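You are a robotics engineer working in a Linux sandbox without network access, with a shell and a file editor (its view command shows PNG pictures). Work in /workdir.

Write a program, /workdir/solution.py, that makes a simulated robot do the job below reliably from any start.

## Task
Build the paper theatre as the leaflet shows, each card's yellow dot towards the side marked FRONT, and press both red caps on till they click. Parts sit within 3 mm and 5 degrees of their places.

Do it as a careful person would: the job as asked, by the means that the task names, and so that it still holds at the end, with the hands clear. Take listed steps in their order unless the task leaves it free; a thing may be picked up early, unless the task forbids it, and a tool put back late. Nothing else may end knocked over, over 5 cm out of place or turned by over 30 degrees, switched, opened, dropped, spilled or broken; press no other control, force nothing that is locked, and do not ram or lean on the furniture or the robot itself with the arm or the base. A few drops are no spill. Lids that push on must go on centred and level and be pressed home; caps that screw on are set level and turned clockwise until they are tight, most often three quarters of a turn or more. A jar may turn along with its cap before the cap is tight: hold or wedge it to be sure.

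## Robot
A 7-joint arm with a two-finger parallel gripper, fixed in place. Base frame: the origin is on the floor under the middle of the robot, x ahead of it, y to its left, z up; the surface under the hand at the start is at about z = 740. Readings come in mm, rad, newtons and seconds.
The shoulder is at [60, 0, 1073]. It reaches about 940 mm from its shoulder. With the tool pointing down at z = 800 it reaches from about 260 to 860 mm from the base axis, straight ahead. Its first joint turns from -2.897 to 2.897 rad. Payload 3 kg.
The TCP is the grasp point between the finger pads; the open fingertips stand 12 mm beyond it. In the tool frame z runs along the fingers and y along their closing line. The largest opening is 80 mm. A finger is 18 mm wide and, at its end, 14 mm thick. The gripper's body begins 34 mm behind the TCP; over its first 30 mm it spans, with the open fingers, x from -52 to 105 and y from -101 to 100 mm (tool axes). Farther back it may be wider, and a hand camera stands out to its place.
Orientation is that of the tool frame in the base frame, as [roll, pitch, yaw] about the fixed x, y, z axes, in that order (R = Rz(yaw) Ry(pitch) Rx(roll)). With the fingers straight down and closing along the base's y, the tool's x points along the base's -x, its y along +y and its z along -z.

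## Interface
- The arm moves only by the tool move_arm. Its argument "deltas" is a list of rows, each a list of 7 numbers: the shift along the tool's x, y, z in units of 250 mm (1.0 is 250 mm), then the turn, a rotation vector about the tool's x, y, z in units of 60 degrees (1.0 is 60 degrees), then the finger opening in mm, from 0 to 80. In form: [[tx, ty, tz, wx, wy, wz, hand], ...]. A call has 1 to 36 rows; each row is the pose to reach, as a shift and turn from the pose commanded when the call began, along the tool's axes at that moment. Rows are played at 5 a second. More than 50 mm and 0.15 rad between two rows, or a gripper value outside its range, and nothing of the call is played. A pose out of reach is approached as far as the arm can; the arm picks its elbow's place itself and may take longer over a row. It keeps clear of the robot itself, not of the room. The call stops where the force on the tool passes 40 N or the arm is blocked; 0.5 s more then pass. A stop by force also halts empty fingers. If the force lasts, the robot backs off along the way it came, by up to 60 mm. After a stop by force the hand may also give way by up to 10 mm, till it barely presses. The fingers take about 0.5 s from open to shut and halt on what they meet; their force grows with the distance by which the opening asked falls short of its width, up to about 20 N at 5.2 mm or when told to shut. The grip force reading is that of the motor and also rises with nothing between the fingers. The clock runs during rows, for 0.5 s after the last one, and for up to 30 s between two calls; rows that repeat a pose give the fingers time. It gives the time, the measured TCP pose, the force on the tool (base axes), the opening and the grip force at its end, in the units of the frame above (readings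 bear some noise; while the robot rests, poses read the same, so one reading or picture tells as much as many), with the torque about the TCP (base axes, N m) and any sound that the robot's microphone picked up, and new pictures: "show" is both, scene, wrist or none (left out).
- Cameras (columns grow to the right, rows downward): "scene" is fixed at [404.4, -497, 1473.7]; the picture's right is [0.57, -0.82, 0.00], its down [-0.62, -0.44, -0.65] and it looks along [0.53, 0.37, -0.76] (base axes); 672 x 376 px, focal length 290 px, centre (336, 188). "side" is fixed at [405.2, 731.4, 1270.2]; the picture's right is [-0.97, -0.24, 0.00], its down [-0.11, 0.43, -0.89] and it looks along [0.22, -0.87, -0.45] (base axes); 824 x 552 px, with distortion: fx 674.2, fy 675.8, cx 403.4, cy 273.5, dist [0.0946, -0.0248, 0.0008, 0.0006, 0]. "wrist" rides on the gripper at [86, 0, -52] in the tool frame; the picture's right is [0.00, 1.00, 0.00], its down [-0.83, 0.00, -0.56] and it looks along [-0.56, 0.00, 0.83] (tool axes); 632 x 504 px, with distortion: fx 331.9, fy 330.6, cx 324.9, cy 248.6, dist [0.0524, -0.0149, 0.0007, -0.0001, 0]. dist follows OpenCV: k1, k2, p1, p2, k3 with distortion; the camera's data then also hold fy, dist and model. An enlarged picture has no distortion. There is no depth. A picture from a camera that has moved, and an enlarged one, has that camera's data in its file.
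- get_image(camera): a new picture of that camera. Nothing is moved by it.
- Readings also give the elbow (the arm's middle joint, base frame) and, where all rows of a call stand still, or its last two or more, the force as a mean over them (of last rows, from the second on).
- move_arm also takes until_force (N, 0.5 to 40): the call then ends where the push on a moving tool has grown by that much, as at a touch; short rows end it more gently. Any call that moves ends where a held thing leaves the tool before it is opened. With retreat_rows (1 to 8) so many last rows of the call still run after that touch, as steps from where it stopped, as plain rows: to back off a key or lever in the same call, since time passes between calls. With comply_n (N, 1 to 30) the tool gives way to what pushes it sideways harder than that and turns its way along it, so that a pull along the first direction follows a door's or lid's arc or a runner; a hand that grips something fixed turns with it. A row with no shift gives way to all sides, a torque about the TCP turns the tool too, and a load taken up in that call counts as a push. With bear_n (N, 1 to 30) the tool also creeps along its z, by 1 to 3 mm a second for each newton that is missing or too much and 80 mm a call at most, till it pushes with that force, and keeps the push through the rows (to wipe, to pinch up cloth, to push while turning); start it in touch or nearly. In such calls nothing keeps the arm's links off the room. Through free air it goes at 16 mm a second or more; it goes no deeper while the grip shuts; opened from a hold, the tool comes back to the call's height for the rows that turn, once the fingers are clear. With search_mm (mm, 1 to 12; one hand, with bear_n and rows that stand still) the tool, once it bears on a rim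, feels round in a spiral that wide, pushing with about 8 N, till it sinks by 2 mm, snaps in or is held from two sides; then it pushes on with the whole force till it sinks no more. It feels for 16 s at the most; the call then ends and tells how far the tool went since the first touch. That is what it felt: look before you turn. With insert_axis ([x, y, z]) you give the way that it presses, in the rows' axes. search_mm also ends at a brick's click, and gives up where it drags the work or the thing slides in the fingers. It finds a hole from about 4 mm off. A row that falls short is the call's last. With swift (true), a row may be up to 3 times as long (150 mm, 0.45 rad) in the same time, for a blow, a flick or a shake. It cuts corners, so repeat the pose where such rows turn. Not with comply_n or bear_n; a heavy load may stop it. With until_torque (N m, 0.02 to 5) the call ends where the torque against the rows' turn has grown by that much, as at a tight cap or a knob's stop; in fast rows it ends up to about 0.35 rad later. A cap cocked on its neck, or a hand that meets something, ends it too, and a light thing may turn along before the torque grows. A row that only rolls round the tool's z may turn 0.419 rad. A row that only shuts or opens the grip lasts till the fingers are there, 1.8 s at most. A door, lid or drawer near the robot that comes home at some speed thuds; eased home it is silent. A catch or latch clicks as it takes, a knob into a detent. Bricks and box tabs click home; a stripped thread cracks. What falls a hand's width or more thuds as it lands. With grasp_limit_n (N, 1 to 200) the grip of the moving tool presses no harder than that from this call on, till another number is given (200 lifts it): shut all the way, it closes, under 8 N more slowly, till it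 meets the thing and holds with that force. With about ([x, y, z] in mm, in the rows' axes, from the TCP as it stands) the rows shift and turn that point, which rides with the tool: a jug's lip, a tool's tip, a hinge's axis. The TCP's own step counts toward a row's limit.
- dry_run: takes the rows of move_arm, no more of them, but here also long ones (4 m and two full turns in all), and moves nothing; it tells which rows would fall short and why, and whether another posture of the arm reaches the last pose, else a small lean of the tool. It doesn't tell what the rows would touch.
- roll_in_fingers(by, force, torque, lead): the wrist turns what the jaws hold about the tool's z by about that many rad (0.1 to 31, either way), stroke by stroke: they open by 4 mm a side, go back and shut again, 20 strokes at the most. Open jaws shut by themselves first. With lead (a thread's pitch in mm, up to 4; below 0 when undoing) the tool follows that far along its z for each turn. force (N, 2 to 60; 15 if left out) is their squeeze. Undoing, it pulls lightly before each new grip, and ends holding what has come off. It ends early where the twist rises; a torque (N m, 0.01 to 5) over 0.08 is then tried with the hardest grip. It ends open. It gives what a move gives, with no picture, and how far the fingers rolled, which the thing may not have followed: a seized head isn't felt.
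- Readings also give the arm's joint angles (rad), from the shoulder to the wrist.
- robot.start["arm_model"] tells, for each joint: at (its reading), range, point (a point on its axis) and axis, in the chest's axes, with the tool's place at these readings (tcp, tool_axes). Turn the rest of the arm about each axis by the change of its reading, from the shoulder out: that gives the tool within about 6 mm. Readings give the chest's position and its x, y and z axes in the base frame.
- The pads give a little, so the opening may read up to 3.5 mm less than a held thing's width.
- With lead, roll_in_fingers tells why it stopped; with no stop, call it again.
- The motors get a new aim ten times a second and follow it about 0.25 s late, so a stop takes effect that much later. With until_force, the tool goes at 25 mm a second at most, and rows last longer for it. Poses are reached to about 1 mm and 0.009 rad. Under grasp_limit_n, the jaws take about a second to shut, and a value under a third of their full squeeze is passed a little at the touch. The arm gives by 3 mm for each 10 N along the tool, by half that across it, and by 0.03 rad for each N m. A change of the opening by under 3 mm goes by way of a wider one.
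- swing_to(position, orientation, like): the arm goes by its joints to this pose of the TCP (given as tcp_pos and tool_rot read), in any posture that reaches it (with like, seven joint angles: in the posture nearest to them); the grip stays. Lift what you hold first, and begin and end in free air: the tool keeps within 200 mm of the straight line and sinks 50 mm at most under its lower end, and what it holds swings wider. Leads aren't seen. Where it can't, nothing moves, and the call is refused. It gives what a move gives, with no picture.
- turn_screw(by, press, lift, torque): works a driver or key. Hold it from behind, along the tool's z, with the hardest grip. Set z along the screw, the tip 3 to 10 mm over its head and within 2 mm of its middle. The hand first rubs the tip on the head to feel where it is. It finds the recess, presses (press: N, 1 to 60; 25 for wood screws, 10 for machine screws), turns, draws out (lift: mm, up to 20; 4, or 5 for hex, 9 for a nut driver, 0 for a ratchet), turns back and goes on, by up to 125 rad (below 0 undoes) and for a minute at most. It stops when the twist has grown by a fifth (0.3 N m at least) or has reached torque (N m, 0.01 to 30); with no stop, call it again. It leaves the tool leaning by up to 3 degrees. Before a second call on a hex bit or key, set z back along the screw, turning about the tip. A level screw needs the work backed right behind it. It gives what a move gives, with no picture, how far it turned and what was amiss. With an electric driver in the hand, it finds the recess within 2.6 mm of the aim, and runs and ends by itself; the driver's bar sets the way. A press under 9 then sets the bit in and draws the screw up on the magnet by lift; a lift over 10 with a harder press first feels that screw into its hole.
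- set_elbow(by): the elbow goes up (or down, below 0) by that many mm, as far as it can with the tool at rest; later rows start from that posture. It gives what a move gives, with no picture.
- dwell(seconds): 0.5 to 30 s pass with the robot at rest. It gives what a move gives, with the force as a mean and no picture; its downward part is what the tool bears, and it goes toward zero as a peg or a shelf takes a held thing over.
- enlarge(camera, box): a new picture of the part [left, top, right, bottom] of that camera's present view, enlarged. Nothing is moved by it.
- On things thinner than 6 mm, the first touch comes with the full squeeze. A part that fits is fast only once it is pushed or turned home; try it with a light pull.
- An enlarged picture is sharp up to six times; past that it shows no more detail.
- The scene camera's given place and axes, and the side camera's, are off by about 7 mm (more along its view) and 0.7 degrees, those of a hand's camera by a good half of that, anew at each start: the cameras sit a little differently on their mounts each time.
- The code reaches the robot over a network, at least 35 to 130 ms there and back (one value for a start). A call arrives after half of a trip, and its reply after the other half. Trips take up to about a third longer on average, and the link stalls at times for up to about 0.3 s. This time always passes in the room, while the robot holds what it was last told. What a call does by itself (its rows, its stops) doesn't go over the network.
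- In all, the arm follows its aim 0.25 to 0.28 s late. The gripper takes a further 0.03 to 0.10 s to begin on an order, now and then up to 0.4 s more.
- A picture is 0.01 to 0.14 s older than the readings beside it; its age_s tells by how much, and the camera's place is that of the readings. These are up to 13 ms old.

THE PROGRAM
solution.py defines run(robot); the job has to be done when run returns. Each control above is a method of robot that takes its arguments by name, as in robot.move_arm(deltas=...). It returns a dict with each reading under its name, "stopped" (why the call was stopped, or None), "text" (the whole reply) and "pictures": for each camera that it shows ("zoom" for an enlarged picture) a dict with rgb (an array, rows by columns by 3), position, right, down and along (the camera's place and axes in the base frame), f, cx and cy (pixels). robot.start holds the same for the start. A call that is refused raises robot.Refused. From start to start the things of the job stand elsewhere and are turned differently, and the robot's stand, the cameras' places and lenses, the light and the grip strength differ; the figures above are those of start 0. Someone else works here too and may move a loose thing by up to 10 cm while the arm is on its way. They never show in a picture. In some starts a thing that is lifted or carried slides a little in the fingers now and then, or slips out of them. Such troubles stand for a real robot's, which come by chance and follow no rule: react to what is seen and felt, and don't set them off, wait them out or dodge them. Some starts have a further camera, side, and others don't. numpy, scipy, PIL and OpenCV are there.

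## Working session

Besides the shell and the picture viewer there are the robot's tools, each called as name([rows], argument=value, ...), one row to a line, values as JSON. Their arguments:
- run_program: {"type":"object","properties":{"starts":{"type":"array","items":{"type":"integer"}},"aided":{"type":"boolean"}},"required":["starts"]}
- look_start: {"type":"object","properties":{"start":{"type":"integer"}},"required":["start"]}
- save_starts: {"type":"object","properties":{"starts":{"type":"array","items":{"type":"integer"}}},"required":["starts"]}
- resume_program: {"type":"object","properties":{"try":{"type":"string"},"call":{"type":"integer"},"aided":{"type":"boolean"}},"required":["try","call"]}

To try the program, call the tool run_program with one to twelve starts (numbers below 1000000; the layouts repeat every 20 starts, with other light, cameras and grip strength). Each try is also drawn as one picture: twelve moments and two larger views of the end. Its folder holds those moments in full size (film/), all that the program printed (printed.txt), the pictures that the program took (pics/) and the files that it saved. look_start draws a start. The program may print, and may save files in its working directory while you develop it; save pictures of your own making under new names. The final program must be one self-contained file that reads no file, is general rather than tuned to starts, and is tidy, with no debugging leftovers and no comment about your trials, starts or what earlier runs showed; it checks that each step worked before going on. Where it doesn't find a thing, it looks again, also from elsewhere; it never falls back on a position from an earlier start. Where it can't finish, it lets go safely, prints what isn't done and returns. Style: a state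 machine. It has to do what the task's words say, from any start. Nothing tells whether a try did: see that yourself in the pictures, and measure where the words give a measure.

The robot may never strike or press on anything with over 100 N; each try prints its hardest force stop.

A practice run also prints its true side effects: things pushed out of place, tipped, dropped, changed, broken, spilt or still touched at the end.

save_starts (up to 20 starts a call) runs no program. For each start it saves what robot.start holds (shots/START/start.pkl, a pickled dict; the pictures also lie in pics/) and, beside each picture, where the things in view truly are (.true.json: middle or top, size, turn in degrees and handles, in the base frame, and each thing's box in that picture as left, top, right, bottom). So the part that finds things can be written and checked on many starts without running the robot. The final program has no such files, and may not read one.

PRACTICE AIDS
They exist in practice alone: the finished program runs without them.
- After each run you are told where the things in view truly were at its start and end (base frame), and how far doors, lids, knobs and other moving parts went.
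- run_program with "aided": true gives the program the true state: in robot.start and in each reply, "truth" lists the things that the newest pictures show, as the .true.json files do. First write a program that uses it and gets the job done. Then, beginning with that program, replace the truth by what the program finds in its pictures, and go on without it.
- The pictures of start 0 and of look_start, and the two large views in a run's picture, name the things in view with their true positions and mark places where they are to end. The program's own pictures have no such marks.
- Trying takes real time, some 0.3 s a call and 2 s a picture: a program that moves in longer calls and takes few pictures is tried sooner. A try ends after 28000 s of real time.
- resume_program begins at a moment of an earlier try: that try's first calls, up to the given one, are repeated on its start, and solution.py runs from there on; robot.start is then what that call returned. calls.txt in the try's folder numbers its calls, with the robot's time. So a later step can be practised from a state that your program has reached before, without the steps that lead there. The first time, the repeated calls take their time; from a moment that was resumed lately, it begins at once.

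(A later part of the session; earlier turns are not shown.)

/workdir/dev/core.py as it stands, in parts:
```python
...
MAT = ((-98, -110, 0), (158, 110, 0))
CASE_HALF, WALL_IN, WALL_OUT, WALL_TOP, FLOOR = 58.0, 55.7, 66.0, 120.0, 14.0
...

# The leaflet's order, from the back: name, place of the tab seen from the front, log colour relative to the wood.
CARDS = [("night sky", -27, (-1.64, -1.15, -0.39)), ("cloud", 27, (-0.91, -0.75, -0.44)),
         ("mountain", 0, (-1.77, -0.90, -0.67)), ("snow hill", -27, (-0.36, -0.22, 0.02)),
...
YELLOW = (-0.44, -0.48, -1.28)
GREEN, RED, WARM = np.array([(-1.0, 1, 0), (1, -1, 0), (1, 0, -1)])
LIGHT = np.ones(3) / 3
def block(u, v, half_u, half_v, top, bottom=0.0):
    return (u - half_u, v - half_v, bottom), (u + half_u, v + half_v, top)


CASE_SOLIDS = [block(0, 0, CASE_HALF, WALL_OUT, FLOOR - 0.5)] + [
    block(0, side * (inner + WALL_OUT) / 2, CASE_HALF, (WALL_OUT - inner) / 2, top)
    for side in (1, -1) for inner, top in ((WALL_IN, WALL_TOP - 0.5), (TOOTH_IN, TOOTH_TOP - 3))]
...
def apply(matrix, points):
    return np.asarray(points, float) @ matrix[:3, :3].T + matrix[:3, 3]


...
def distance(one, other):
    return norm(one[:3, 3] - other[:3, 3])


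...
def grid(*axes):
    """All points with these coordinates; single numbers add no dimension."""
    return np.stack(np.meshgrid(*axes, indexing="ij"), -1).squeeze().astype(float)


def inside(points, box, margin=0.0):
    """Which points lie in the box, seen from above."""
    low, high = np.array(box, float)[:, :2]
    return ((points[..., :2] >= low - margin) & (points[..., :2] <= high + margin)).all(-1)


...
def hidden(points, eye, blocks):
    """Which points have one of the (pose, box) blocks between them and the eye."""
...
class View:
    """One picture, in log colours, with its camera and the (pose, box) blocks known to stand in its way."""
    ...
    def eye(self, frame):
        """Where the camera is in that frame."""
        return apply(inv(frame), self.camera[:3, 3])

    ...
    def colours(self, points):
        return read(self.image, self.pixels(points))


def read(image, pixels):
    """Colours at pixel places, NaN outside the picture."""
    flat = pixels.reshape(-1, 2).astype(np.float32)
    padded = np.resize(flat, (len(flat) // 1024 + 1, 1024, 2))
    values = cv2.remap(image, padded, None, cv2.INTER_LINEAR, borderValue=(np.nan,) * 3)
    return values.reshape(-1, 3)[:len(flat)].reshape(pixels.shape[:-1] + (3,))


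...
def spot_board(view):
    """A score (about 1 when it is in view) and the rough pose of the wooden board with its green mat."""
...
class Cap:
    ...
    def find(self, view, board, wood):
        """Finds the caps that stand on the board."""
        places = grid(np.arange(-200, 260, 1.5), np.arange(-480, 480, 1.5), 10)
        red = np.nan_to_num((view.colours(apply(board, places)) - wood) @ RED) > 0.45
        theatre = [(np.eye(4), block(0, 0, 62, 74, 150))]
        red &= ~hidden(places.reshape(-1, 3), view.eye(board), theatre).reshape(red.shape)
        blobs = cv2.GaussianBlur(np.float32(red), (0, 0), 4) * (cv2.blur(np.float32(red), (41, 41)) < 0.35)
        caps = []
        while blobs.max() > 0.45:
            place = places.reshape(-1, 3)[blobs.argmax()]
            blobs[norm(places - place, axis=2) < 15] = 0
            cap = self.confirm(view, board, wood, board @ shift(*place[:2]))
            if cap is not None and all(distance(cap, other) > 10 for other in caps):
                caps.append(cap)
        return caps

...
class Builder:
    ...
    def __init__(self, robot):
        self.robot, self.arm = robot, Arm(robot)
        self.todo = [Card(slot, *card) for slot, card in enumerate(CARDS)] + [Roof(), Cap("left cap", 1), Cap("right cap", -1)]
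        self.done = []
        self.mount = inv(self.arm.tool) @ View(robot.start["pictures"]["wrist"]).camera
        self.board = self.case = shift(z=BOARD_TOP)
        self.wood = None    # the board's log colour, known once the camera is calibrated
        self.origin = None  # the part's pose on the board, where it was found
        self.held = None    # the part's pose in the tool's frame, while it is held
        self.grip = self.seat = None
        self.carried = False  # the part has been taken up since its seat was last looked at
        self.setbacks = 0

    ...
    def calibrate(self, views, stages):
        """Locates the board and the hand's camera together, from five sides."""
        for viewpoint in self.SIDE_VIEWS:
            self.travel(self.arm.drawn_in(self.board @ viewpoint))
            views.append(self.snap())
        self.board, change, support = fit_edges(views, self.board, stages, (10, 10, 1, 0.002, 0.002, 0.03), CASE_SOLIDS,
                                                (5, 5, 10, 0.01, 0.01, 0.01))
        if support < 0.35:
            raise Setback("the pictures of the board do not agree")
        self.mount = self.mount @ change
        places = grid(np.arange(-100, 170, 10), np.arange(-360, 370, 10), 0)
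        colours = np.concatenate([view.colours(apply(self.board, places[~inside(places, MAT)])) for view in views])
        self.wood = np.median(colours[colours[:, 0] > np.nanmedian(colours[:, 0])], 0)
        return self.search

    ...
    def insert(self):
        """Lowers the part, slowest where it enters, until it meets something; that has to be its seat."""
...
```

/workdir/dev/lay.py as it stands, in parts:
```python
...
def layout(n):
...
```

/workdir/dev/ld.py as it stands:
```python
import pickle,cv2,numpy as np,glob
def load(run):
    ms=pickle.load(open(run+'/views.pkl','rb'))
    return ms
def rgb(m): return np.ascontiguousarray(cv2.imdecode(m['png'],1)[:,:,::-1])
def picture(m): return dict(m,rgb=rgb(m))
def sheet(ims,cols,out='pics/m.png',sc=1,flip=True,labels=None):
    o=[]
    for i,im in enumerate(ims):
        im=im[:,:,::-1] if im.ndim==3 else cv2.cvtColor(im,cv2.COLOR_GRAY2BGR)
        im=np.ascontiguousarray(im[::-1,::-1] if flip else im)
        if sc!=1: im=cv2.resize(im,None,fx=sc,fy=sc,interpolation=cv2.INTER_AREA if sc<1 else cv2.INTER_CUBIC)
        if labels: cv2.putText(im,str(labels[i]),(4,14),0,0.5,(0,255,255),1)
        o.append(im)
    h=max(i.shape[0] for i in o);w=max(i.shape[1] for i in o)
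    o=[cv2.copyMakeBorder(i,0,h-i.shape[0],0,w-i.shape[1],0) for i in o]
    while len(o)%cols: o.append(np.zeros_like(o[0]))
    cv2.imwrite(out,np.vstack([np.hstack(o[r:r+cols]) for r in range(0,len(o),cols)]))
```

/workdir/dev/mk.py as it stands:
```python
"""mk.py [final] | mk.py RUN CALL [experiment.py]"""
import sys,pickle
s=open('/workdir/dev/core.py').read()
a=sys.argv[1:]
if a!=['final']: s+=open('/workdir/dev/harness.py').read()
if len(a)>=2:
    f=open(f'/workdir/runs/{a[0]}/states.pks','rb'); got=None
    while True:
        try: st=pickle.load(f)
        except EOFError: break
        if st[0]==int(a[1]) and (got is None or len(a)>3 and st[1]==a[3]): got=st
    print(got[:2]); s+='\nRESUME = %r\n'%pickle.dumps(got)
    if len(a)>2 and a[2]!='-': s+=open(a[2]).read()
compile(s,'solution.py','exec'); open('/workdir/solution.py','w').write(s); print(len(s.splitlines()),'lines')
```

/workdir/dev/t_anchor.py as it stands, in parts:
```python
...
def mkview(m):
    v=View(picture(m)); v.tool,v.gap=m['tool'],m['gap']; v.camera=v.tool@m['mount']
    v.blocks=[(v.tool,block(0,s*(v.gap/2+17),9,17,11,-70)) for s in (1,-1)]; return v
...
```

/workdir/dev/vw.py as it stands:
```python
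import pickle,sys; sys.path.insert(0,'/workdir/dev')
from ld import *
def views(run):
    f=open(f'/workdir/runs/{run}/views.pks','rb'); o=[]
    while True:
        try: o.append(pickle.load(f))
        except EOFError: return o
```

```bash
cd /workdir; grep -E "wood|find|RETRY" runs/027_start26/log.txt | head -12 | cut -c1-200; awk '/== align cottage/,/== release cottage/' runs/027_start27/log.txt | cut -c1-170 | head -14; python - <<'E'
import sys; sys.path.insert(0,'/workdir/dev')
from vw import *
v=views('027_start26')
v=[m for m in v if m['tag']=='check']
w=[m for m in views('027_start25') if m['tag']=='check']
sheet([rgb(m)[60:400,130:510] for m in v[:2]+w[:1]],3,sc=1.3)
E
```

```text
== find_board night sky card t 0.0 cpu 0
  mount [ 91.2  -1.5 -53.3 -26.4 -26.8  87.7] board [ 628.1 -179.7  749.3   -0.     0.     0. ] wood [5.559999942779541, 5.550000190734863, 5.150000095367432]
      find [   9.8 -300.6    0.    -0.     0.    -0. ] truth [-0.1 -0.1  0.1] tilt 0
      find
      find
  !! RETRY night sky card it is not in its place
      find
      find
      find
      find
      find
      find
== align cottage card t 233.9 cpu 5
    go [ -6.5  27.4 247.5] err [ 0.7  0.1  0.4  0.   0.1 -0. ] gap 1.7 22.0 F [0.0, 0.1, 0.0] j7 1.45 
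   #27 board [-0.1 -0.5 -0.2 -0.   0.   0. ] support 0.77
      case [0. 0. 0.] support 0.70
      rim offset -0.5 strength 0.48
      rim score 3.46
      measure [-0.5 -1.4  0.  -0.5 -0.   0. ] truth [ 0.7 -0.1 -0.1] tilt 0
   call 109
== insert cottage card t 236.0 cpu 5
    go [ -6.3  27.5 234.7] err [ 0.4 -0.4  0.4  0.3  0.  -0. ] gap 1.7 21.7 F [0.9, -0.4, -0.5] j7 1.44 
    go [ -5.5  27.2 209. ] err [ 0.2  0.5  0.1  0.2  0.  -0. ] gap 1.7 21.6 F [-0.1, 0.1, -0.3] j7 1.42 
    go [ -5.6  26.7 156.3] err [  3.1   0.3 -44.1   0.2   0.   -0. ] gap 1.7 21.6 F [0.0, -0.3, 0.3] j7 1.40 stopped in row 20: the force on the tool changed by as much 
    go [ -5.4  26.2 243.5] err [-0.4  0.4 -0.4 -0.   0.   0. ] gap 1.7 22.2 F [-0.2, 0.5, -0.4] j7 1.44 
  !! RETRY cottage card it stopped 39 mm short of its seat
```

View /workdir/pics/m.png

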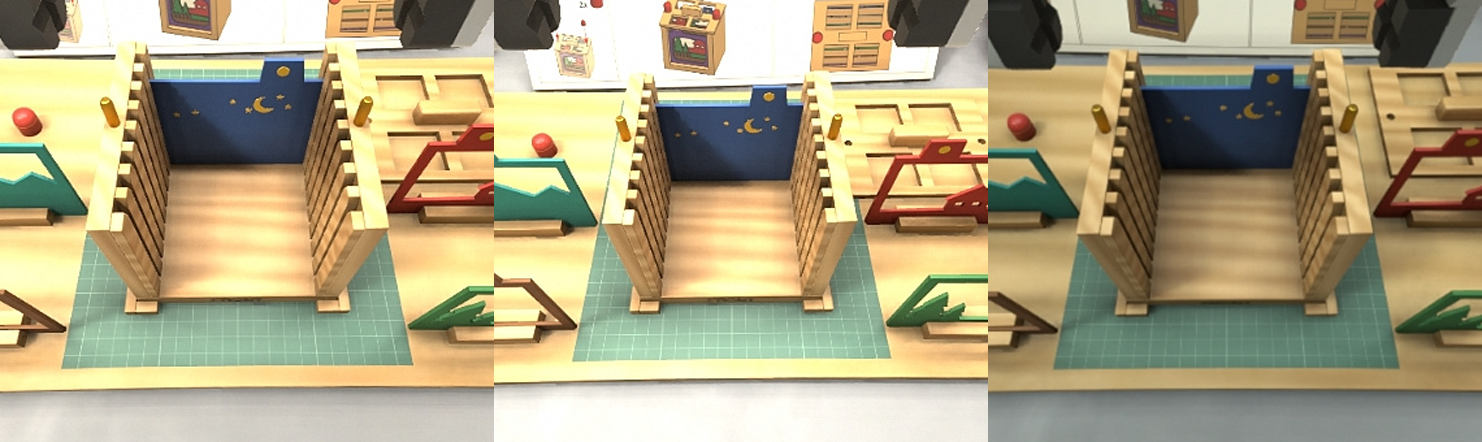

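```bash
cd /workdir; cat > dev/t_col.py <<'E'
from t_anchor import *
import os
np.set_printoptions(precision=2)
matp=grid(np.arange(-90,155,4),np.arange(-104,105,4),0); matp=matp[~inside(matp,block(0,0,70,80,1))]
wp=grid(np.arange(-100,170,10),np.arange(-360,370,10),0); wp=wp[~inside(wp,MAT)]
for d in sorted(glob.glob('runs/*/views.pks')):
    run=d.split('/')[1]; ms=views(run); ms=[m for m in ms if m['wood'] is not None and m['tag'] in('search','check')]
    if len(ms)<3: continue
    M=[];Wd=[]
    for m in ms:
        v=mkview(m); B=m['B']; p=matp[~hidden(matp,v.eye(B),[(np.eye(4),block(0,0,60,68,125))])]
        c=v.colours(apply(B,p)); c=c[~np.isnan(c[:,0])]; M.append(np.median(c,0)); Wd.append(np.nanmedian(v.colours(apply(B,wp)),0))
    M=np.array(M);Wd=np.array(Wd)
    print(run,'wood',ms[0]['wood'],'mat',np.median(M,0),'sd %.2f %.2f'%(M.mean(1).std(),Wd.mean(1).std()),'mat-wood',np.median(M,0)-ms[0]['wood'])
E
python dev/t_col.py
```

```text
019_start0 wood [5.23 5.04 4.66] mat [4.51 4.76 4.62] sd 0.07 0.06 mat-wood [-0.72 -0.28 -0.04]
020_start14 wood [5.2  5.03 4.69] mat [4.46 4.74 4.63] sd 0.08 0.06 mat-wood [-0.74 -0.29 -0.05]
020_start17 wood [5.32 5.15 4.77] mat [4.58 4.83 4.69] sd 0.07 0.07 mat-wood [-0.74 -0.32 -0.09]
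020_start18 wood [5.18 4.96 4.55] mat [4.43 4.65 4.47] sd 0.06 0.07 mat-wood [-0.75 -0.3  -0.07]
020_start2 wood [5.14 4.92 4.51] mat [4.41 4.65 4.47] sd 0.06 0.06 mat-wood [-0.73 -0.27 -0.04]
021_start14 wood [5.2  5.03 4.69] mat [4.48 4.75 4.65] sd 0.04 0.06 mat-wood [-0.73 -0.28 -0.04]
024_start17 wood [5.32 5.15 4.76] mat [4.59 4.84 4.7 ] sd 0.05 0.08 mat-wood [-0.73 -0.3  -0.06]
024_start4 wood [5.16 4.95 4.56] mat [4.51 4.74 4.58] sd 0.06 0.06 mat-wood [-0.65 -0.21  0.02]
027_start21 wood [5.14 4.91 4.5 ] mat [4.43 4.66 4.49] sd 0.06 0.08 mat-wood [-0.71 -0.25 -0.01]
027_start23 wood [5.17 5.01 4.65] mat [4.44 4.74 4.6 ] sd 0.05 0.05 mat-wood [-0.73 -0.28 -0.04]
027_start25 wood [5.29 5.14 4.76] mat [4.56 4.85 4.71] sd 0.06 0.06 mat-wood [-0.73 -0.29 -0.05]
027_start26 wood [5.56 5.55 5.15] mat [5.07 5.29 5.13] sd 0.10 0.04 mat-wood [-0.5  -0.26 -0.02]
027_start27 wood [5.26 5.02 4.61] mat [4.56 4.74 4.56] sd 0.06 0.06 mat-wood [-0.71 -0.28 -0.05]
027_start29 wood [5.23 5.03 4.63] mat [4.47 4.71 4.57] sd 0.05 0.06 mat-wood [-0.76 -0.32 -0.06]
027_start34 wood [5.26 5.05 4.65] mat [4.53 4.77 4.6 ] sd 0.06 0.05 mat-wood [-0.73 -0.28 -0.05]
027_start37 wood [5.3  5.06 4.65] mat [4.56 4.76 4.58] sd 0.06 0.07 mat-wood [-0.74 -0.31 -0.07]
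```

save_starts(starts=[40,41,42,43,44,45,46,47,48,49,50,51,52,53,54,55,56,57,58,59])

```text
shots/40: start.pkl, pics/000_scene.true.json, pics/000_wrist.true.json, pics/000_side.true.json
shots/41: start.pkl, pics/000_scene.true.json, pics/000_wrist.true.json, pics/000_side.true.json
shots/42: start.pkl, pics/000_scene.true.json, pics/000_wrist.true.json, pics/000_side.true.json
shots/43: start.pkl, pics/000_scene.true.json, pics/000_wrist.true.json, pics/000_side.true.json
shots/44: start.pkl, pics/000_scene.true.json, pics/000_wrist.true.json, pics/000_side.true.json
shots/45: start.pkl, pics/000_scene.true.json, pics/000_wrist.true.json, pics/000_side.true.json
shots/46: start.pkl, pics/000_scene.true.json, pics/000_wrist.true.json, pics/000_side.true.json
shots/47: start.pkl, pics/000_scene.true.json, pics/000_wrist.true.json, pics/000_side.true.json
shots/48: start.pkl, pics/000_scene.true.json, pics/000_wrist.true.json, pics/000_side.true.json
shots/49: start.pkl, pics/000_scene.true.json, pics/000_wrist.true.json, pics/000_side.true.json
shots/50: start.pkl, pics/000_scene.true.json, pics/000_wrist.true.json, pics/000_side.true.json
shots/51: start.pkl, pics/000_scene.true.json, pics/000_wrist.true.json, pics/000_side.true.json
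shots/52: start.pkl, pics/000_scene.true.json, pics/000_wrist.true.json, pics/000_side.true.json
shots/53: start.pkl, pics/000_scene.true.json, pics/000_wrist.true.json, pics/000_side.true.json
shots/54: start.pkl, pics/000_scene.true.json, pics/000_wrist.true.json, pics/000_side.true.json
shots/55: start.pkl, pics/000_scene.true.json, pics/000_wrist.true.json, pics/000_side.true.json
shots/56: start.pkl, pics/000_scene.true.json, pics/000_wrist.true.json, pics/000_side.true.json
shots/57: start.pkl, pics/000_scene.true.json, pics/000_wrist.true.json, pics/000_side.true.json
shots/58: start.pkl, pics/000_scene.true.json, pics/000_wrist.true.json, pics/000_side.true.json
shots/59: start.pkl, pics/000_scene.true.json, pics/000_wrist.true.json, pics/000_side.true.json
```

save_starts(starts=[60,61,62,63,64,65,66,67,68,69,70,71,72,73,74,75,76,77,78,79])

```text
shots/60: start.pkl, pics/000_scene.true.json, pics/000_wrist.true.json, pics/000_side.true.json
shots/61: start.pkl, pics/000_scene.true.json, pics/000_wrist.true.json, pics/000_side.true.json
shots/62: start.pkl, pics/000_scene.true.json, pics/000_wrist.true.json, pics/000_side.true.json
shots/63: start.pkl, pics/000_scene.true.json, pics/000_wrist.true.json, pics/000_side.true.json
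shots/64: start.pkl, pics/000_scene.true.json, pics/000_wrist.true.json, pics/000_side.true.json
shots/65: start.pkl, pics/000_scene.true.json, pics/000_wrist.true.json, pics/000_side.true.json
shots/66: start.pkl, pics/000_scene.true.json, pics/000_wrist.true.json, pics/000_side.true.json
shots/67: start.pkl, pics/000_scene.true.json, pics/000_wrist.true.json, pics/000_side.true.json
shots/68: start.pkl, pics/000_scene.true.json, pics/000_wrist.true.json, pics/000_side.true.json
shots/69: start.pkl, pics/000_scene.true.json, pics/000_wrist.true.json, pics/000_side.true.json
shots/70: start.pkl, pics/000_scene.true.json, pics/000_wrist.true.json, pics/000_side.true.json
shots/71: start.pkl, pics/000_scene.true.json, pics/000_wrist.true.json, pics/000_side.true.json
shots/72: start.pkl, pics/000_scene.true.json, pics/000_wrist.true.json, pics/000_side.true.json
shots/73: start.pkl, pics/000_scene.true.json, pics/000_wrist.true.json, pics/000_side.true.json
shots/74: start.pkl, pics/000_scene.true.json, pics/000_wrist.true.json, pics/000_side.true.json
shots/75: start.pkl, pics/000_scene.true.json, pics/000_wrist.true.json, pics/000_side.true.json
shots/76: start.pkl, pics/000_scene.true.json, pics/000_wrist.true.json, pics/000_side.true.json
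shots/77: start.pkl, pics/000_scene.true.json, pics/000_wrist.true.json, pics/000_side.true.json
shots/78: start.pkl, pics/000_scene.true.json, pics/000_wrist.true.json, pics/000_side.true.json
shots/79: start.pkl, pics/000_scene.true.json, pics/000_wrist.true.json, pics/000_side.true.json
```

save_starts(starts=[80,81,82,83,84,85,86,87,88,89,90,91,92,93,94,95,96,97,98,99])

```text
shots/80: start.pkl, pics/000_scene.true.json, pics/000_wrist.true.json, pics/000_side.true.json
shots/81: start.pkl, pics/000_scene.true.json, pics/000_wrist.true.json, pics/000_side.true.json
shots/82: start.pkl, pics/000_scene.true.json, pics/000_wrist.true.json, pics/000_side.true.json
shots/83: start.pkl, pics/000_scene.true.json, pics/000_wrist.true.json, pics/000_side.true.json
shots/84: start.pkl, pics/000_scene.true.json, pics/000_wrist.true.json, pics/000_side.true.json
shots/85: start.pkl, pics/000_scene.true.json, pics/000_wrist.true.json, pics/000_side.true.json
shots/86: start.pkl, pics/000_scene.true.json, pics/000_wrist.true.json, pics/000_side.true.json
shots/87: start.pkl, pics/000_scene.true.json, pics/000_wrist.true.json, pics/000_side.true.json
shots/88: start.pkl, pics/000_scene.true.json, pics/000_wrist.true.json, pics/000_side.true.json
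shots/89: start.pkl, pics/000_scene.true.json, pics/000_wrist.true.json, pics/000_side.true.json
shots/90: start.pkl, pics/000_scene.true.json, pics/000_wrist.true.json, pics/000_side.true.json
shots/91: start.pkl, pics/000_scene.true.json, pics/000_wrist.true.json, pics/000_side.true.json
shots/92: start.pkl, pics/000_scene.true.json, pics/000_wrist.true.json, pics/000_side.true.json
shots/93: start.pkl, pics/000_scene.true.json, pics/000_wrist.true.json, pics/000_side.true.json
shots/94: start.pkl, pics/000_scene.true.json, pics/000_wrist.true.json, pics/000_side.true.json
shots/95: start.pkl, pics/000_scene.true.json, pics/000_wrist.true.json, pics/000_side.true.json
shots/96: start.pkl, pics/000_scene.true.json, pics/000_wrist.true.json, pics/000_side.true.json
shots/97: start.pkl, pics/000_scene.true.json, pics/000_wrist.true.json, pics/000_side.true.json
shots/98: start.pkl, pics/000_scene.true.json, pics/000_wrist.true.json, pics/000_side.true.json
shots/99: start.pkl, pics/000_scene.true.json, pics/000_wrist.true.json, pics/000_side.true.json
```

save_starts(starts=[100,101,102,103,104,105,106,107,108,109,110,111,112,113,114,115,116,117,118,119])

```text
shots/100: start.pkl, pics/000_scene.true.json, pics/000_wrist.true.json, pics/000_side.true.json
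shots/101: start.pkl, pics/000_scene.true.json, pics/000_wrist.true.json, pics/000_side.true.json
shots/102: start.pkl, pics/000_scene.true.json, pics/000_wrist.true.json, pics/000_side.true.json
shots/103: start.pkl, pics/000_scene.true.json, pics/000_wrist.true.json, pics/000_side.true.json
shots/104: start.pkl, pics/000_scene.true.json, pics/000_wrist.true.json, pics/000_side.true.json
shots/105: start.pkl, pics/000_scene.true.json, pics/000_wrist.true.json, pics/000_side.true.json
shots/106: start.pkl, pics/000_scene.true.json, pics/000_wrist.true.json, pics/000_side.true.json
shots/107: start.pkl, pics/000_scene.true.json, pics/000_wrist.true.json, pics/000_side.true.json
shots/108: start.pkl, pics/000_scene.true.json, pics/000_wrist.true.json, pics/000_side.true.json
shots/109: start.pkl, pics/000_scene.true.json, pics/000_wrist.true.json, pics/000_side.true.json
shots/110: start.pkl, pics/000_scene.true.json, pics/000_wrist.true.json, pics/000_side.true.json
shots/111: start.pkl, pics/000_scene.true.json, pics/000_wrist.true.json, pics/000_side.true.json
shots/112: start.pkl, pics/000_scene.true.json, pics/000_wrist.true.json, pics/000_side.true.json
shots/113: start.pkl, pics/000_scene.true.json, pics/000_wrist.true.json, pics/000_side.true.json
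shots/114: start.pkl, pics/000_scene.true.json, pics/000_wrist.true.json, pics/000_side.true.json
shots/115: start.pkl, pics/000_scene.true.json, pics/000_wrist.true.json, pics/000_side.true.json
shots/116: start.pkl, pics/000_scene.true.json, pics/000_wrist.true.json, pics/000_side.true.json
shots/117: start.pkl, pics/000_scene.true.json, pics/000_wrist.true.json, pics/000_side.true.json
shots/118: start.pkl, pics/000_scene.true.json, pics/000_wrist.true.json, pics/000_side.true.json
shots/119: start.pkl, pics/000_scene.true.json, pics/000_wrist.true.json, pics/000_side.true.json
```

```bash
cd /workdir; cat > dev/t_starts.py <<'E'
from lay import *
from ld import sheet
import os
ims=[];lab=[]; bad=[]; sc=[]
for n in sorted(int(x) for x in os.listdir('/workdir/shots')):
    st=pickle.load(open(f'/workdir/shots/{n}/start.pkl','rb')); B=layout(n%20)[1]
    s,b=spot_board(View(st['pictures']['scene'])); sc.append(s)
    if s<0.9 or distance(b,B)>30: bad.append((n,round(float(s),2),round(distance(b,B))))
    if n>=40: ims.append(cv2.resize(st['pictures']['wrist']['rgb'],(126,100),interpolation=cv2.INTER_AREA)); lab.append(n)
print(bad,np.percentile(sc,(0,10,50,100))); sheet(ims,10,labels=lab,out='/workdir/pics/m.png')
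E
cd dev; python t_starts.py
```

```text
[(17, 0.84, 3), (47, 0.83, 9), (54, 0.54, 11), (97, 0.85, 21), (114, 0.86, 20), (117, 0.79, 17)] [0.5409283  1.02784066 1.23332328 1.38899946]
```

View /workdir/pics/m.png

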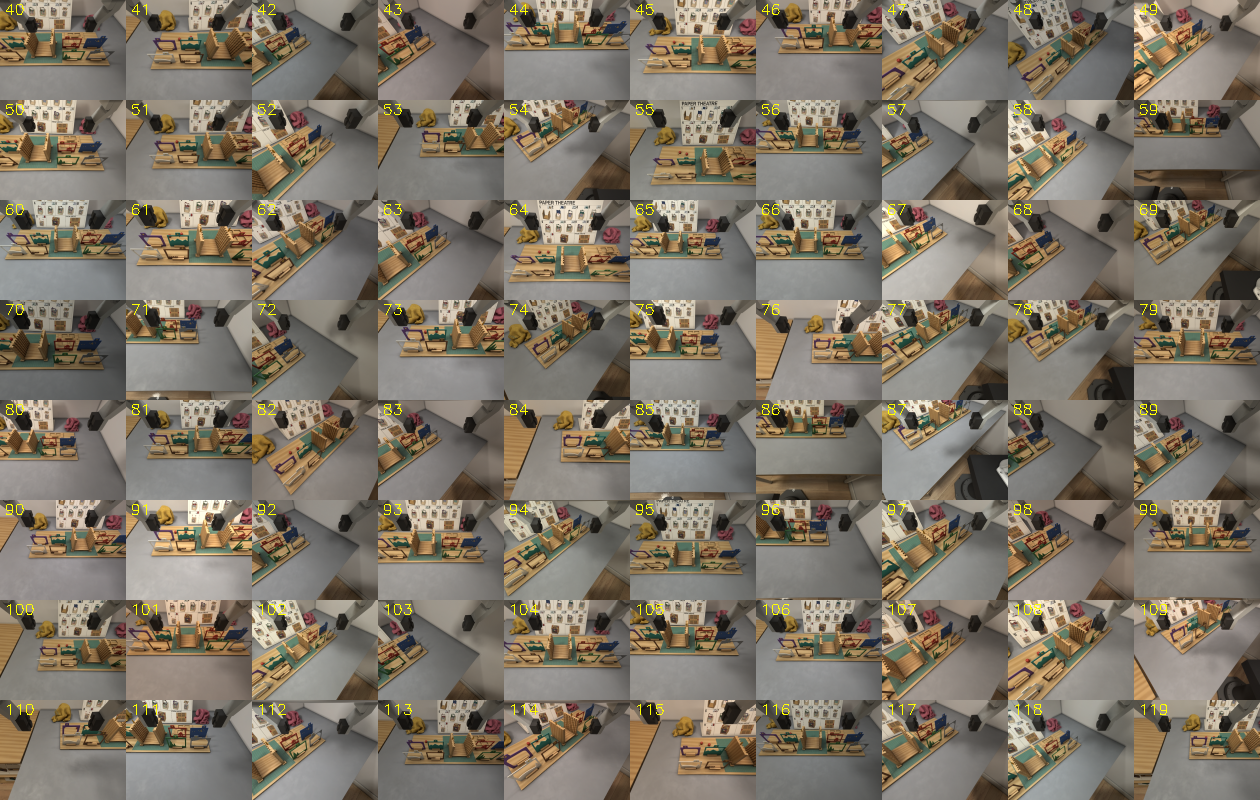

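```bash
cd /workdir; python - <<'E'
import re,numpy as np
s=open('dev/core.py').read()
def rep(a,b):
    global s
    assert s.count(a)==1,(a,s.count(a)); s=s.replace(a,b)
def between(a,b,new):
    global s
    i=s.index(a); j=s.index(b,i); s=s[:i]+new+s[j:]
i=s.index("CARDS = ["); j=s.index("GREEN, RED, WARM")
blk=re.sub(r"\((-?\d\.\d\d), (-?\d\.\d\d), (-?\d\.\d\d)\)",lambda m:"(%.2f, %.2f, %.2f)"%tuple(np.array(m.groups(),float)+(0.73,0.28,0.05)),s[i:j])
s=s[:i]+blk+s[j:]; print(blk)
rep("log colour relative to the wood","log colour relative to the mat")
rep("@ RED) > 0.45","@ RED) > 0.9")
between("        places = grid(np.arange(-100, 170, 10)","        return self.search",'''        places = grid(np.arange(-90, 150, 5), np.arange(-105, 106, 5), 0)
        places = apply(self.board, places[~inside(places, CASE_SOLIDS[0], 15)])
        case = [(self.board, block(0, 0, CASE_HALF, WALL_OUT, WALL_TOP))]
        self.light = np.nanmedian(np.concatenate(
            [view.colours(places[~hidden(places, view.camera[:3, 3], case)]) for view in views]), 0)
''')
rep("self.wood = None    # the board's log colour, known","self.light = None   # the mat's log colour, known")
s=s.replace("self.wood","self.light").replace(", wood",", light").replace("- wood","- light")
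print([l for l in s.splitlines() if 'wood' in l])
open('dev/core.py','w').write(s)
h=open('dev/harness.py').read().replace("b.wood","b.light"); open('dev/harness.py','w').write(h)
E
python dev/mk.py
```

```text
CARDS = [("night sky", -27, (-0.91, -0.87, -0.34)), ("cloud", 27, (-0.18, -0.47, -0.39)),
         ("mountain", 0, (-1.04, -0.62, -0.62)), ("snow hill", -27, (0.37, 0.06, 0.07)),
         ("cottage", 27, (0.05, -1.20, -1.32)), ("fir tree", 0, (-0.82, -0.57, -1.00)),
         ("fence", -27, (-0.31, -0.95, -1.29)), ("window", 27, (-0.30, -0.95, -0.33))]
YELLOW = (0.29, -0.20, -1.23)

['    """A score (about 1 when it is in view) and the rough pose of the wooden board with its green mat."""']
1112 lines
```

run_program(starts=[26,87,91,49,108,70,101,54], aided=true)

```text
start 26: the program ran to its end; ended at 600 s after 277 calls; force stops 0; side effects: none; picture: runs/032_start26/film.png
truly, at the start (base frame, mm): window card middle [636.0, 120.0, 801.0], turned -90.0 degrees; fence card middle [553.0, -15.0, 801.0], turned -90.0 degrees; fir tree card middle [553.0, -345.0, 801.0], turned -90.0 degrees; cottage card middle [638.0, -345.0, 801.0], turned -90.0 degrees; snow hill card middle [553.0, 120.0, 801.0], turned -90.0 degrees; mountain card middle [638.0, -15.0, 801.0], turned -90.0 degrees; cloud card middle [553.0, -480.0, 801.0], turned -90.0 degrees; night sky card middle [638.0, -480.0, 801.0], turned -90.0 degrees; theatre roof middle [721.0, -350.0, 761.0], turned -90.0 degrees; pin cap middle [718.0, 55.0, 759.0], turned 90.0 degrees; pin cap middle [718.0, -10.0, 759.0], turned 90.0 degrees
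truly, at the end (base frame, mm): window card middle [582.0, -180.0, 815.0], turned -90.0 degrees; fence card middle [594.0, -179.0, 815.0], turned -90.0 degrees; fir tree card middle [608.0, -179.0, 815.0], turned -90.0 degrees; cottage card middle [620.0, -179.0, 815.0], turned -90.0 degrees; snow hill card middle [633.0, -179.0, 815.0], turned -90.0 degrees; mountain card middle [646.0, -179.0, 815.0], turned -90.0 degrees; cloud card middle [659.0, -179.0, 815.0], turned -90.0 degrees; night sky card middle [673.0, -179.0, 815.0], turned -90.0 degrees; theatre roof middle [628.0, -180.0, 881.0], turned -90.0 degrees; pin cap middle [627.0, -119.0, 886.0], turned 90.0 degrees; pin cap middle [627.0, -240.0, 886.0], turned 89.0 degrees; theatre case middle [627.0, -179.0, 817.0], turned -90.0 degrees; paper theatre board middle [658.0, -180.0, 751.0], turned -90.0 degrees; paper theatre leaflet middle [907.0, -182.0, 873.0], turned -88.0 degrees
snow hill card: the fingers did not close on it
snow hill card: the fingers did not close on it
snow hill card: it is not where it was seen
snow hill card: the fingers did not close on it
snow hill card: the fingers did not close on it
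the theatre is built

start 87: the program ran to its end; ended at 505 s after 237 calls; force stops 0; side effects: none; picture: runs/032_start87/film.png
truly, at the start (base frame, mm): window card middle [330.0, 641.0, 801.0], turned -45.0 degrees; fence card middle [366.0, 486.0, 801.0], turned -45.0 degrees; fir tree card middle [600.0, 253.0, 801.0], turned -45.0 degrees; cottage card middle [660.0, 313.0, 801.0], turned -45.0 degrees; snow hill card middle [271.0, 582.0, 801.0], turned -45.0 degrees; mountain card middle [426.0, 547.0, 801.0], turned -45.0 degrees; cloud card middle [695.0, 158.0, 801.0], turned -45.0 degrees; night sky card middle [755.0, 218.0, 801.0], turned -45.0 degrees; theatre roof middle [750.0, 354.0, 761.0], turned -45.0 degrees; pin cap middle [433.0, 653.0, 759.0], turned 135.0 degrees; pin cap middle [451.0, 608.0, 759.0], turned -67.0 degrees
truly, at the end (base frame, mm): window card middle [505.0, 391.0, 815.0], turned -45.0 degrees; fence card middle [514.0, 400.0, 815.0], turned -45.0 degrees; fir tree card middle [523.0, 409.0, 815.0], turned -45.0 degrees; cottage card middle [532.0, 419.0, 815.0], turned -45.0 degrees; snow hill card middle [542.0, 428.0, 815.0], turned -45.0 degrees; mountain card middle [550.0, 437.0, 815.0], turned -45.0 degrees; cloud card middle [560.0, 445.0, 815.0], turned -45.0 degrees; night sky card middle [569.0, 455.0, 815.0], turned -45.0 degrees; theatre roof middle [537.0, 423.0, 881.0], turned -45.0 degrees; pin cap middle [494.0, 466.0, 886.0], turned 135.0 degrees; pin cap middle [580.0, 380.0, 886.0], turned -66.0 degrees; theatre case middle [537.0, 423.0, 817.0], turned -45.0 degrees; paper theatre board middle [557.0, 444.0, 751.0], turned -45.0 degrees; paper theatre leaflet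 middle [765.0, 614.0, 873.0], turned -48.0 degrees
the theatre is built

start 91: the program ran to its end; ended at 507 s after 237 calls; force stops 0; side effects: none; picture: runs/032_start91/film.png
truly, at the start (base frame, mm): window card middle [636.0, 220.0, 801.0], turned -90.0 degrees; fence card middle [553.0, 85.0, 801.0], turned -90.0 degrees; fir tree card middle [553.0, -245.0, 801.0], turned -90.0 degrees; cottage card middle [638.0, -245.0, 801.0], turned -90.0 degrees; snow hill card middle [553.0, 220.0, 801.0], turned -90.0 degrees; mountain card middle [638.0, 85.0, 801.0], turned -90.0 degrees; cloud card middle [553.0, -380.0, 801.0], turned -90.0 degrees; night sky card middle [638.0, -380.0, 801.0], turned -90.0 degrees; theatre roof middle [730.0, -280.0, 761.0], turned -90.0 degrees; pin cap middle [712.0, 166.0, 759.0], turned -119.0 degrees; pin cap middle [718.0, 90.0, 759.0], turned 90.0 degrees; theatre case middle [628.0, -80.0, 817.0], turned -90.0 degrees; paper theatre board middle [658.0, -80.0, 751.0], turned -90.0 degrees
truly, at the end (base frame, mm): window card middle [582.0, -79.0, 815.0], turned -90.0 degrees; fence card middle [595.0, -80.0, 815.0], turned -90.0 degrees; fir tree card middle [608.0, -80.0, 815.0], turned -90.0 degrees; cottage card middle [621.0, -80.0, 815.0], turned -90.0 degrees; snow hill card middle [634.0, -79.0, 815.0], turned -90.0 degrees; mountain card middle [647.0, -79.0, 815.0], turned -90.0 degrees; cloud card middle [660.0, -80.0, 815.0], turned -90.0 degrees; night sky card middle [673.0, -80.0, 815.0], turned -90.0 degrees; theatre roof middle [627.0, -80.0, 881.0], turned -90.0 degrees; pin cap middle [627.0, -141.0, 886.0], turned -56.0 degrees; pin cap middle [627.0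, -19.0, 886.0], turned 89.0 degrees; theatre case middle [627.0, -80.0, 817.0], turned -90.0 degrees; paper theatre board middle [658.0, -80.0, 751.0], turned -90.0 degrees; paper theatre leaflet middle [920.0, -138.0, 873.0], turned -90.0 degrees
the theatre is built

start 49: the program ran to its end; ended at 505 s after 235 calls; force stops 0; side effects: none; picture: runs/032_start49/film.png
truly, at the start (base frame, mm): window card middle [330.0, 641.0, 801.0], turned -45.0 degrees; fence card middle [366.0, 486.0, 801.0], turned -45.0 degrees; fir tree card middle [600.0, 253.0, 801.0], turned -45.0 degrees; cottage card middle [660.0, 313.0, 801.0], turned -45.0 degrees; snow hill card middle [271.0, 582.0, 801.0], turned -45.0 degrees; mountain card middle [426.0, 547.0, 801.0], turned -45.0 degrees; cloud card middle [695.0, 158.0, 801.0], turned -45.0 degrees; night sky card middle [755.0, 218.0, 801.0], turned -45.0 degrees; theatre roof middle [750.0, 354.0, 761.0], turned -45.0 degrees; pin cap middle [433.0, 653.0, 759.0], turned 135.0 degrees; pin cap middle [479.0, 607.0, 759.0], turned 135.0 degrees; theatre case middle [536.0, 423.0, 817.0], turned -45.0 degrees; paper theatre board middle [557.0, 444.0, 751.0], turned -45.0 degrees
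truly, at the end (base frame, mm): window card middle [504.0, 391.0, 815.0], turned -45.0 degrees; fence card middle [513.0, 401.0, 815.0], turned -45.0 degrees; fir tree card middle [522.0, 410.0, 815.0], turned -45.0 degrees; cottage card middle [532.0, 419.0, 815.0], turned -45.0 degrees; snow hill card middle [540.0, 428.0, 815.0], turned -45.0 degrees; mountain card middle [550.0, 436.0, 815.0], turned -45.0 degrees; cloud card middle [559.0, 447.0, 815.0], turned -45.0 degrees; night sky card middle [569.0, 455.0, 815.0], turned -45.0 degrees; theatre roof middle [537.0, 423.0, 881.0], turned -45.0 degrees; pin cap middle [493.0, 466.0, 886.0], turned 135.0 degrees; pin cap middle [579.0, 380.0, 886.0], turned 135.0 degrees; theatre case middle [536.0, 423.0, 817.0], turned -45.0 degrees; paper theatre board middle [557.0, 444.0, 751.0], turned -45.0 degrees; paper theatre leaflet middle [731.0, 657.0, 873.0], turned -45.0 degrees
the theatre is built

start 108: the program ran to its end; ended at 517 s after 237 calls; force stops 0; side effects: none; picture: runs/032_start108/film.png
truly, at the start (base frame, mm): window card middle [330.0, 641.0, 801.0], turned -45.0 degrees; fence card middle [366.0, 486.0, 801.0], turned -45.0 degrees; fir tree card middle [600.0, 253.0, 801.0], turned -45.0 degrees; cottage card middle [660.0, 313.0, 801.0], turned -45.0 degrees; snow hill card middle [271.0, 582.0, 801.0], turned -45.0 degrees; mountain card middle [426.0, 547.0, 801.0], turned -45.0 degrees; cloud card middle [695.0, 158.0, 801.0], turned -45.0 degrees; night sky card middle [755.0, 218.0, 801.0], turned -45.0 degrees; theatre roof middle [750.0, 354.0, 761.0], turned -45.0 degrees; pin cap middle [433.0, 653.0, 759.0], turned 135.0 degrees; pin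 cap middle [479.0, 607.0, 759.0], turned 135.0 degrees; theatre case middle [536.0, 423.0, 817.0], turned -45.0 degrees; paper theatre board middle [557.0, 444.0, 751.0], turned -45.0 degrees
truly, at the end (base frame, mm): window card middle [505.0, 391.0, 815.0], turned -45.0 degrees; fence card middle [513.0, 400.0, 815.0], turned -45.0 degrees; fir tree card middle [522.0, 409.0, 815.0], turned -45.0 degrees; cottage card middle [531.0, 419.0, 815.0], turned -45.0 degrees; snow hill card middle [541.0, 427.0, 815.0], turned -45.0 degrees; mountain card middle [550.0, 437.0, 815.0], turned -45.0 degrees; cloud card middle [559.0, 446.0, 815.0], turned -45.0 degrees; night sky card middle [568.0, 455.0, 815.0], turned -45.0 degrees; theatre roof middle [536.0, 424.0, 881.0], turned -45.0 degrees; pin cap middle [493.0, 466.0, 886.0], turned 136.0 degrees; pin cap middle [579.0, 380.0, 886.0], turned 134.0 degrees; theatre case middle [536.0, 423.0, 817.0], turned -45.0 degrees; paper theatre board middle [557.0, 444.0, 751.0], turned -45.0 degrees; paper theatre leaflet middle [740.0, 630.0, 873.0], turned -48.0 degrees
the theatre is built

start 70: the program ran to its end; ended at 523 s after 243 calls; force stops 0; side effects: none; picture: runs/032_start70/film.png
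truly, at the start (base frame, mm): window card middle [636.0, 270.0, 801.0], turned -90.0 degrees; fence card middle [553.0, 135.0, 801.0], turned -90.0 degrees; fir tree card middle [553.0, -195.0, 801.0], turned -90.0 degrees; cottage card middle [638.0, -195.0, 801.0], turned -90.0 degrees; snow hill card middle [553.0, 270.0, 801.0], turned -90.0 degrees; mountain card middle [638.0, 135.0, 801.0], turned -90.0 degrees; cloud card middle [553.0, -330.0, 801.0], turned -90.0 degrees; night sky card middle [638.0, -330.0, 801.0], turned -90.0 degrees; theatre roof middle [730.0, -230.0, 761.0], turned -90.0 degrees; pin cap middle [718.0, 205.0, 759.0], turned 90.0 degrees; pin cap middle [723.0, 154.0, 759.0], turned 96.0 degrees; theatre case middle [628.0, -30.0, 817.0], turned -90.0 degrees; paper theatre board middle [658.0, -30.0, 751.0], turned -90.0 degrees
truly, at the end (base frame, mm): window card middle [583.0, -29.0, 815.0], turned -90.0 degrees; fence card middle [596.0, -29.0, 815.0], turned -90.0 degrees; fir tree card middle [609.0, -29.0, 815.0], turned -90.0 degrees; cottage card middle [622.0, -29.0, 815.0], turned -90.0 degrees; snow hill card middle [635.0, -29.0, 815.0], turned -90.0 degrees; mountain card middle [648.0, -29.0, 815.0], turned -90.0 degrees; cloud card middle [661.0, -29.0, 815.0], turned -90.0 degrees; night sky card middle [674.0, -29.0, 815.0], turned -90.0 degrees; theatre roof middle [629.0, -30.0, 881.0], turned -90.0 degrees; pin cap middle [629.0, 31.0, 886.0], turned 90.0 degrees; pin cap middle [629.0, -90.0, 886.0], turned 67.0 degrees; theatre case middle [629.0, -29.0, 817.0], turned -90.0 degrees; paper theatre board middle [658.0, -30.0, 751.0], turned -90.0 degrees; paper theatre leaflet middle [919.0, -54.0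, 873.0], turned -93.0 degrees
cottage card: it stopped 16 mm short of its seat
the theatre is built

start 101: the program ran to its end; ended at 510 s after 236 calls; force stops 0; side effects: none; picture: runs/032_start101/film.png
truly, at the start (base frame, mm): window card middle [636.0, 220.0, 801.0], turned -90.0 degrees; fence card middle [553.0, 85.0, 801.0], turned -90.0 degrees; fir tree card middle [553.0, -245.0, 801.0], turned -90.0 degrees; cottage card middle [638.0, -245.0, 801.0], turned -90.0 degrees; snow hill card middle [553.0, 220.0, 801.0], turned -90.0 degrees; mountain card middle [638.0, 85.0, 801.0], turned -90.0 degrees; cloud card middle [553.0, -380.0, 801.0], turned -90.0 degrees; night sky card middle [638.0, -380.0, 801.0], turned -90.0 degrees; theatre roof middle [730.0, -280.0, 761.0], turned -90.0 degrees; pin cap middle [718.0, 155.0, 759.0], turned 90.0 degrees; pin cap middle [735.0, 78.0, 759.0], turned 72.0 degrees; theatre case middle [628.0, -80.0, 817.0], turned -90.0 degrees; paper theatre board middle [658.0, -80.0, 751.0], turned -90.0 degrees
truly, at the end (base frame, mm): window card middle [583.0, -80.0, 815.0], turned -90.0 degrees; fence card middle [596.0, -80.0, 815.0], turned -90.0 degrees; fir tree card middle [609.0, -81.0, 815.0], turned -90.0 degrees; cottage card middle [622.0, -80.0, 815.0], turned -90.0 degrees; snow hill card middle [635.0, -80.0, 815.0], turned -90.0 degrees; mountain card middle [648.0, -80.0, 815.0], turned -90.0 degrees; cloud card middle [661.0, -81.0, 815.0], turned -90.0 degrees; night sky card middle [673.0, -80.0, 815.0], turned -90.0 degrees; theatre roof middle [628.0, -80.0, 881.0], turned -90.0 degrees; pin cap middle [628.0, -141.0, 886.0], turned 100.0 degrees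; pin cap middle [628.0, -19.0, 886.0], turned 72.0 degrees; theatre case middle [628.0, -80.0, 817.0], turned -90.0 degrees; paper theatre board middle [658.0, -80.0, 751.0], turned -90.0 degrees; paper theatre leaflet middle [925.0, -119.0, 873.0], turned -87.0 degrees
the theatre is built

start 54: the program ran to its end; ended at 557 s after 248 calls; force stops 0; side effects: none; picture: runs/032_start54/film.png
truly, at the start (base frame, mm): window card middle [436.0, 605.0, 801.0], turned -45.0 degrees; fence card middle [472.0, 451.0, 801.0], turned -45.0 degrees; fir tree card middle [706.0, 218.0, 801.0], turned -45.0 degrees; cottage card middle [766.0, 278.0, 801.0], turned -45.0 degrees; snow hill card middle [377.0, 547.0, 801.0], turned -45.0 degrees; mountain card middle [532.0, 511.0, 801.0], turned -45.0 degrees; cloud card middle [801.0, 122.0, 801.0], turned -45.0 degrees; night sky card middle [861.0, 182.0, 801.0], turned -45.0 degrees; theatre roof middle [856.0, 318.0, 761.0], turned -45.0 degrees; pin cap middle [556.0, 614.0, 759.0], turned 171.0 degrees; pin cap middle [585.0, 571.0, 759.0], turned 135.0 degrees
truly, at the end (base frame, mm): window card middle [610.0, 356.0, 815.0], turned -45.0 degrees; fence card middle [619.0, 365.0, 815.0], turned -45.0 degrees; fir tree card middle [628.0, 375.0, 815.0], turned -45.0 degrees; cottage card middle [638.0, 384.0, 815.0], turned -45.0 degrees; snow hill card middle [647.0, 392.0, 815.0], turned -45.0 degrees; mountain card middle [656.0, 402.0, 815.0], turned -45.0 degrees; cloud card middle [665.0, 411.0, 815.0], turned -45.0 degrees; night sky card middle [674.0, 420.0, 815.0], turned -45.0 degrees; theatre roof middle [642.0, 388.0, 881.0], turned -45.0 degrees; pin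 cap middle [685.0, 345.0, 886.0], turned -158.0 degrees; pin cap middle [599.0, 431.0, 886.0], turned 134.0 degrees; theatre case middle [642.0, 388.0, 817.0], turned -45.0 degrees; paper theatre board middle [663.0, 409.0, 751.0], turned -45.0 degrees; paper theatre leaflet middle [879.0, 570.0, 873.0], turned -47.0 degrees
the theatre is built
```

```bash
cd /workdir; awk '/== search snow/,/== carry snow/' runs/032_start26/log.txt | grep -vE "^   call|case " | cut -c1-170 | head -44; python - <<'E'
import sys; sys.path.insert(0,'/workdir/dev')
from vw import *
v=[m for m in views('032_start26') if m['part'].startswith('snow')]
print([m['tag'] for m in v])
p=[m for m in v if m['tag']=='pick']; s=[m for m in v if m['tag']=='search']; a=[m for m in v if m['tag']=='align']
sheet([rgb(m)[40:440,130:510] for m in [s[1],p[0],p[-1],a[0]]],4,sc=1)
E
```

```text
== search snow hill card t 166.3 cpu 4
    go [ -90.5 -229.2  242.2] err [ 0.5  0.8 -2.2 -0.1  0.1  0.2] gap 79.8 0.0 F [-0.3, 0.1, 0.1] j7 -0.81 
   #18 board [ 0.1 -0.1  0.  -0.   0.   0. ] support 0.46
      find [  39.9 -168.4    0.    -0.     0.     0. ] truth [-114.7  467.9    0.1] tilt 0
  plan 1 (array([  39.9, -168.4,    0. ,   -0. ,    0. ,    0. ]), 90, 0, 90)
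== pick snow hill card t 169.7 cpu 4
    go [  39.6 -197.5  128.9] err [ 2.1  0.4  1.4 -0.2  0.  -0. ] gap 24.4 0.1 F [0.2, 0.2, 0.8] j7 -2.17 
   #19 board [ 0.3  0.2 -0.4  0.1  0.  -0.1] support 0.67
      rim offset -1.5 strength 0.31
      confirm [  38.4 -168.4   -0.    -0.     0.     0. ] truth [-114.1  467.6    0.1] tilt 0
    go [  38.  -196.1  110.2] err [ 0.7  0.5  0.1 -0.2  0.1 -0. ] gap 24.4 0.0 F [-0.8, -0.4, -0.2] j7 -2.17 
    go [  39.5 -195.2  102. ] err [-0.2 -1.   0.3  0.1 -0.2 -0. ] gap 24.4 0.0 F [0.0, 0.1, -0.5] j7 -2.18 
    go [  39.5 -195.2  102.2] err  gap 0.1 27.5 F [0.4, -0.8, 0.0] j7 -2.18 
    go [  40.4 -195.1  131.2] err [-0.2 -1.6  1.   0.1 -0.1 -0. ] gap 16.0 0.0 F [0.6, 1.1, 0.5] j7 -2.17 
  !! RETRY snow hill card the fingers did not close on it
== search snow hill card t 183.2 cpu 4
    go [ -90.5 -230.8  239.4] err [ 0.5 -0.8  0.6 -0.  -0.3  0.2] gap 80.2 0.1 F [1.2, -0.9, -0.2] j7 -0.81 
   #20 board [-0.3 -0.1  0.4 -0.  -0.   0.1] support 0.50
      find [  38.3 -168.9    0.    -0.     0.     0. ] truth [-113.   468.4   -0. ] tilt 0
  plan 1 (array([  38.3, -168.9,    0. ,   -0. ,    0. ,    0. ]), 90, 0, 90)
== pick snow hill card t 187.9 cpu 4
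    go [  37.6 -196.6  129.4] err [ 0.6  0.7  0.9 -0.   0.1 -0.1] gap 23.9 0.0 F [0.9, 0.0, 0.3] j7 -2.17 
   #21 board [ 0.1  0.3 -0.2  0.   0.  -0.1] support 0.62
      rim offset -0.75 strength 0.29
      confirm [  37.5 -168.9    0.    -0.     0.     0. ] truth [-112.9  468.    -0.1] tilt 0
    go [  36.5 -196.5  109.8] err [ 0.5  1.   0.5 -0.1  0.2 -0.1] gap 23.9 0.0 F [-0.1, 0.1, 0.3] j7 -2.17 
    go [  37.6 -195.5  103.3] err [-0.5 -0.1 -1.  -0.1  0.2 -0.1] gap 23.9 0.1 F [-0.4, -0.2, 0.7] j7 -2.17 
    go [  37.8 -195.2  103.2] err  gap 0.0 30.3 F [-0.1, -0.2, 0.0] j7 -2.18 
    go [  36.8 -196.2  132.1] err [ 0.4  0.7  0.5  0.3 -0.2 -0.1] gap 15.9 0.1 F [0.0, -0.4, 0.2] j7 -2.17 
  !! RETRY snow hill card the fingers did not close on it
== search snow hill card t 201.5 cpu 4
    go [ -89.4 -230.7  240.7] err [-0.6 -0.7 -0.7 -0.1 -0.2 -0. ] gap 79.4 0.1 F [-0.1, -0.2, 0.1] j7 -0.83 
   #22 board [-0.3 -0.4  0.3 -0.   0.   0. ] support 0.52
      find [  39.7 -169.    -0.     0.     0.     0. ] truth [-114.6  468.5   -0.4] tilt 0
  plan 1 (array([  39.7, -169. ,   -0. ,    0. ,    0. ,    0. ]), 90, 0, 90)
== pick snow hill card t 206.2 cpu 4
    go [  38.3 -193.9  131.4] err [-2.   1.4 -1.1  0.2 -0.4  0.2] gap 24.0 0.2 F [0.8, 0.9, 0.0] j7 -2.18 
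   #23 board [ 0.1  0.1 -0.2  0.1  0.  -0. ] support 0.62
      rim offset -2.75 strength 0.23
      confirm None 
  !! RETRY snow hill card it is not where it was seen
== search snow hill card t 211.4 cpu 4
    go [ -90.2 -229.7  239.1] err [ 0.2  0.3  0.9  0.2  0.1 -0.1] gap 79.9 0.1 F [-0.3, -0.1, -0.1] j7 -0.82 
   #24 board [-0.  -0.   0.2 -0.  -0.   0. ] support 0.51
['search', 'pick', 'search', 'pick', 'search', 'pick', 'search', 'pick', 'search', 'pick', 'search', 'search', 'pick', 'align', 'check']
```

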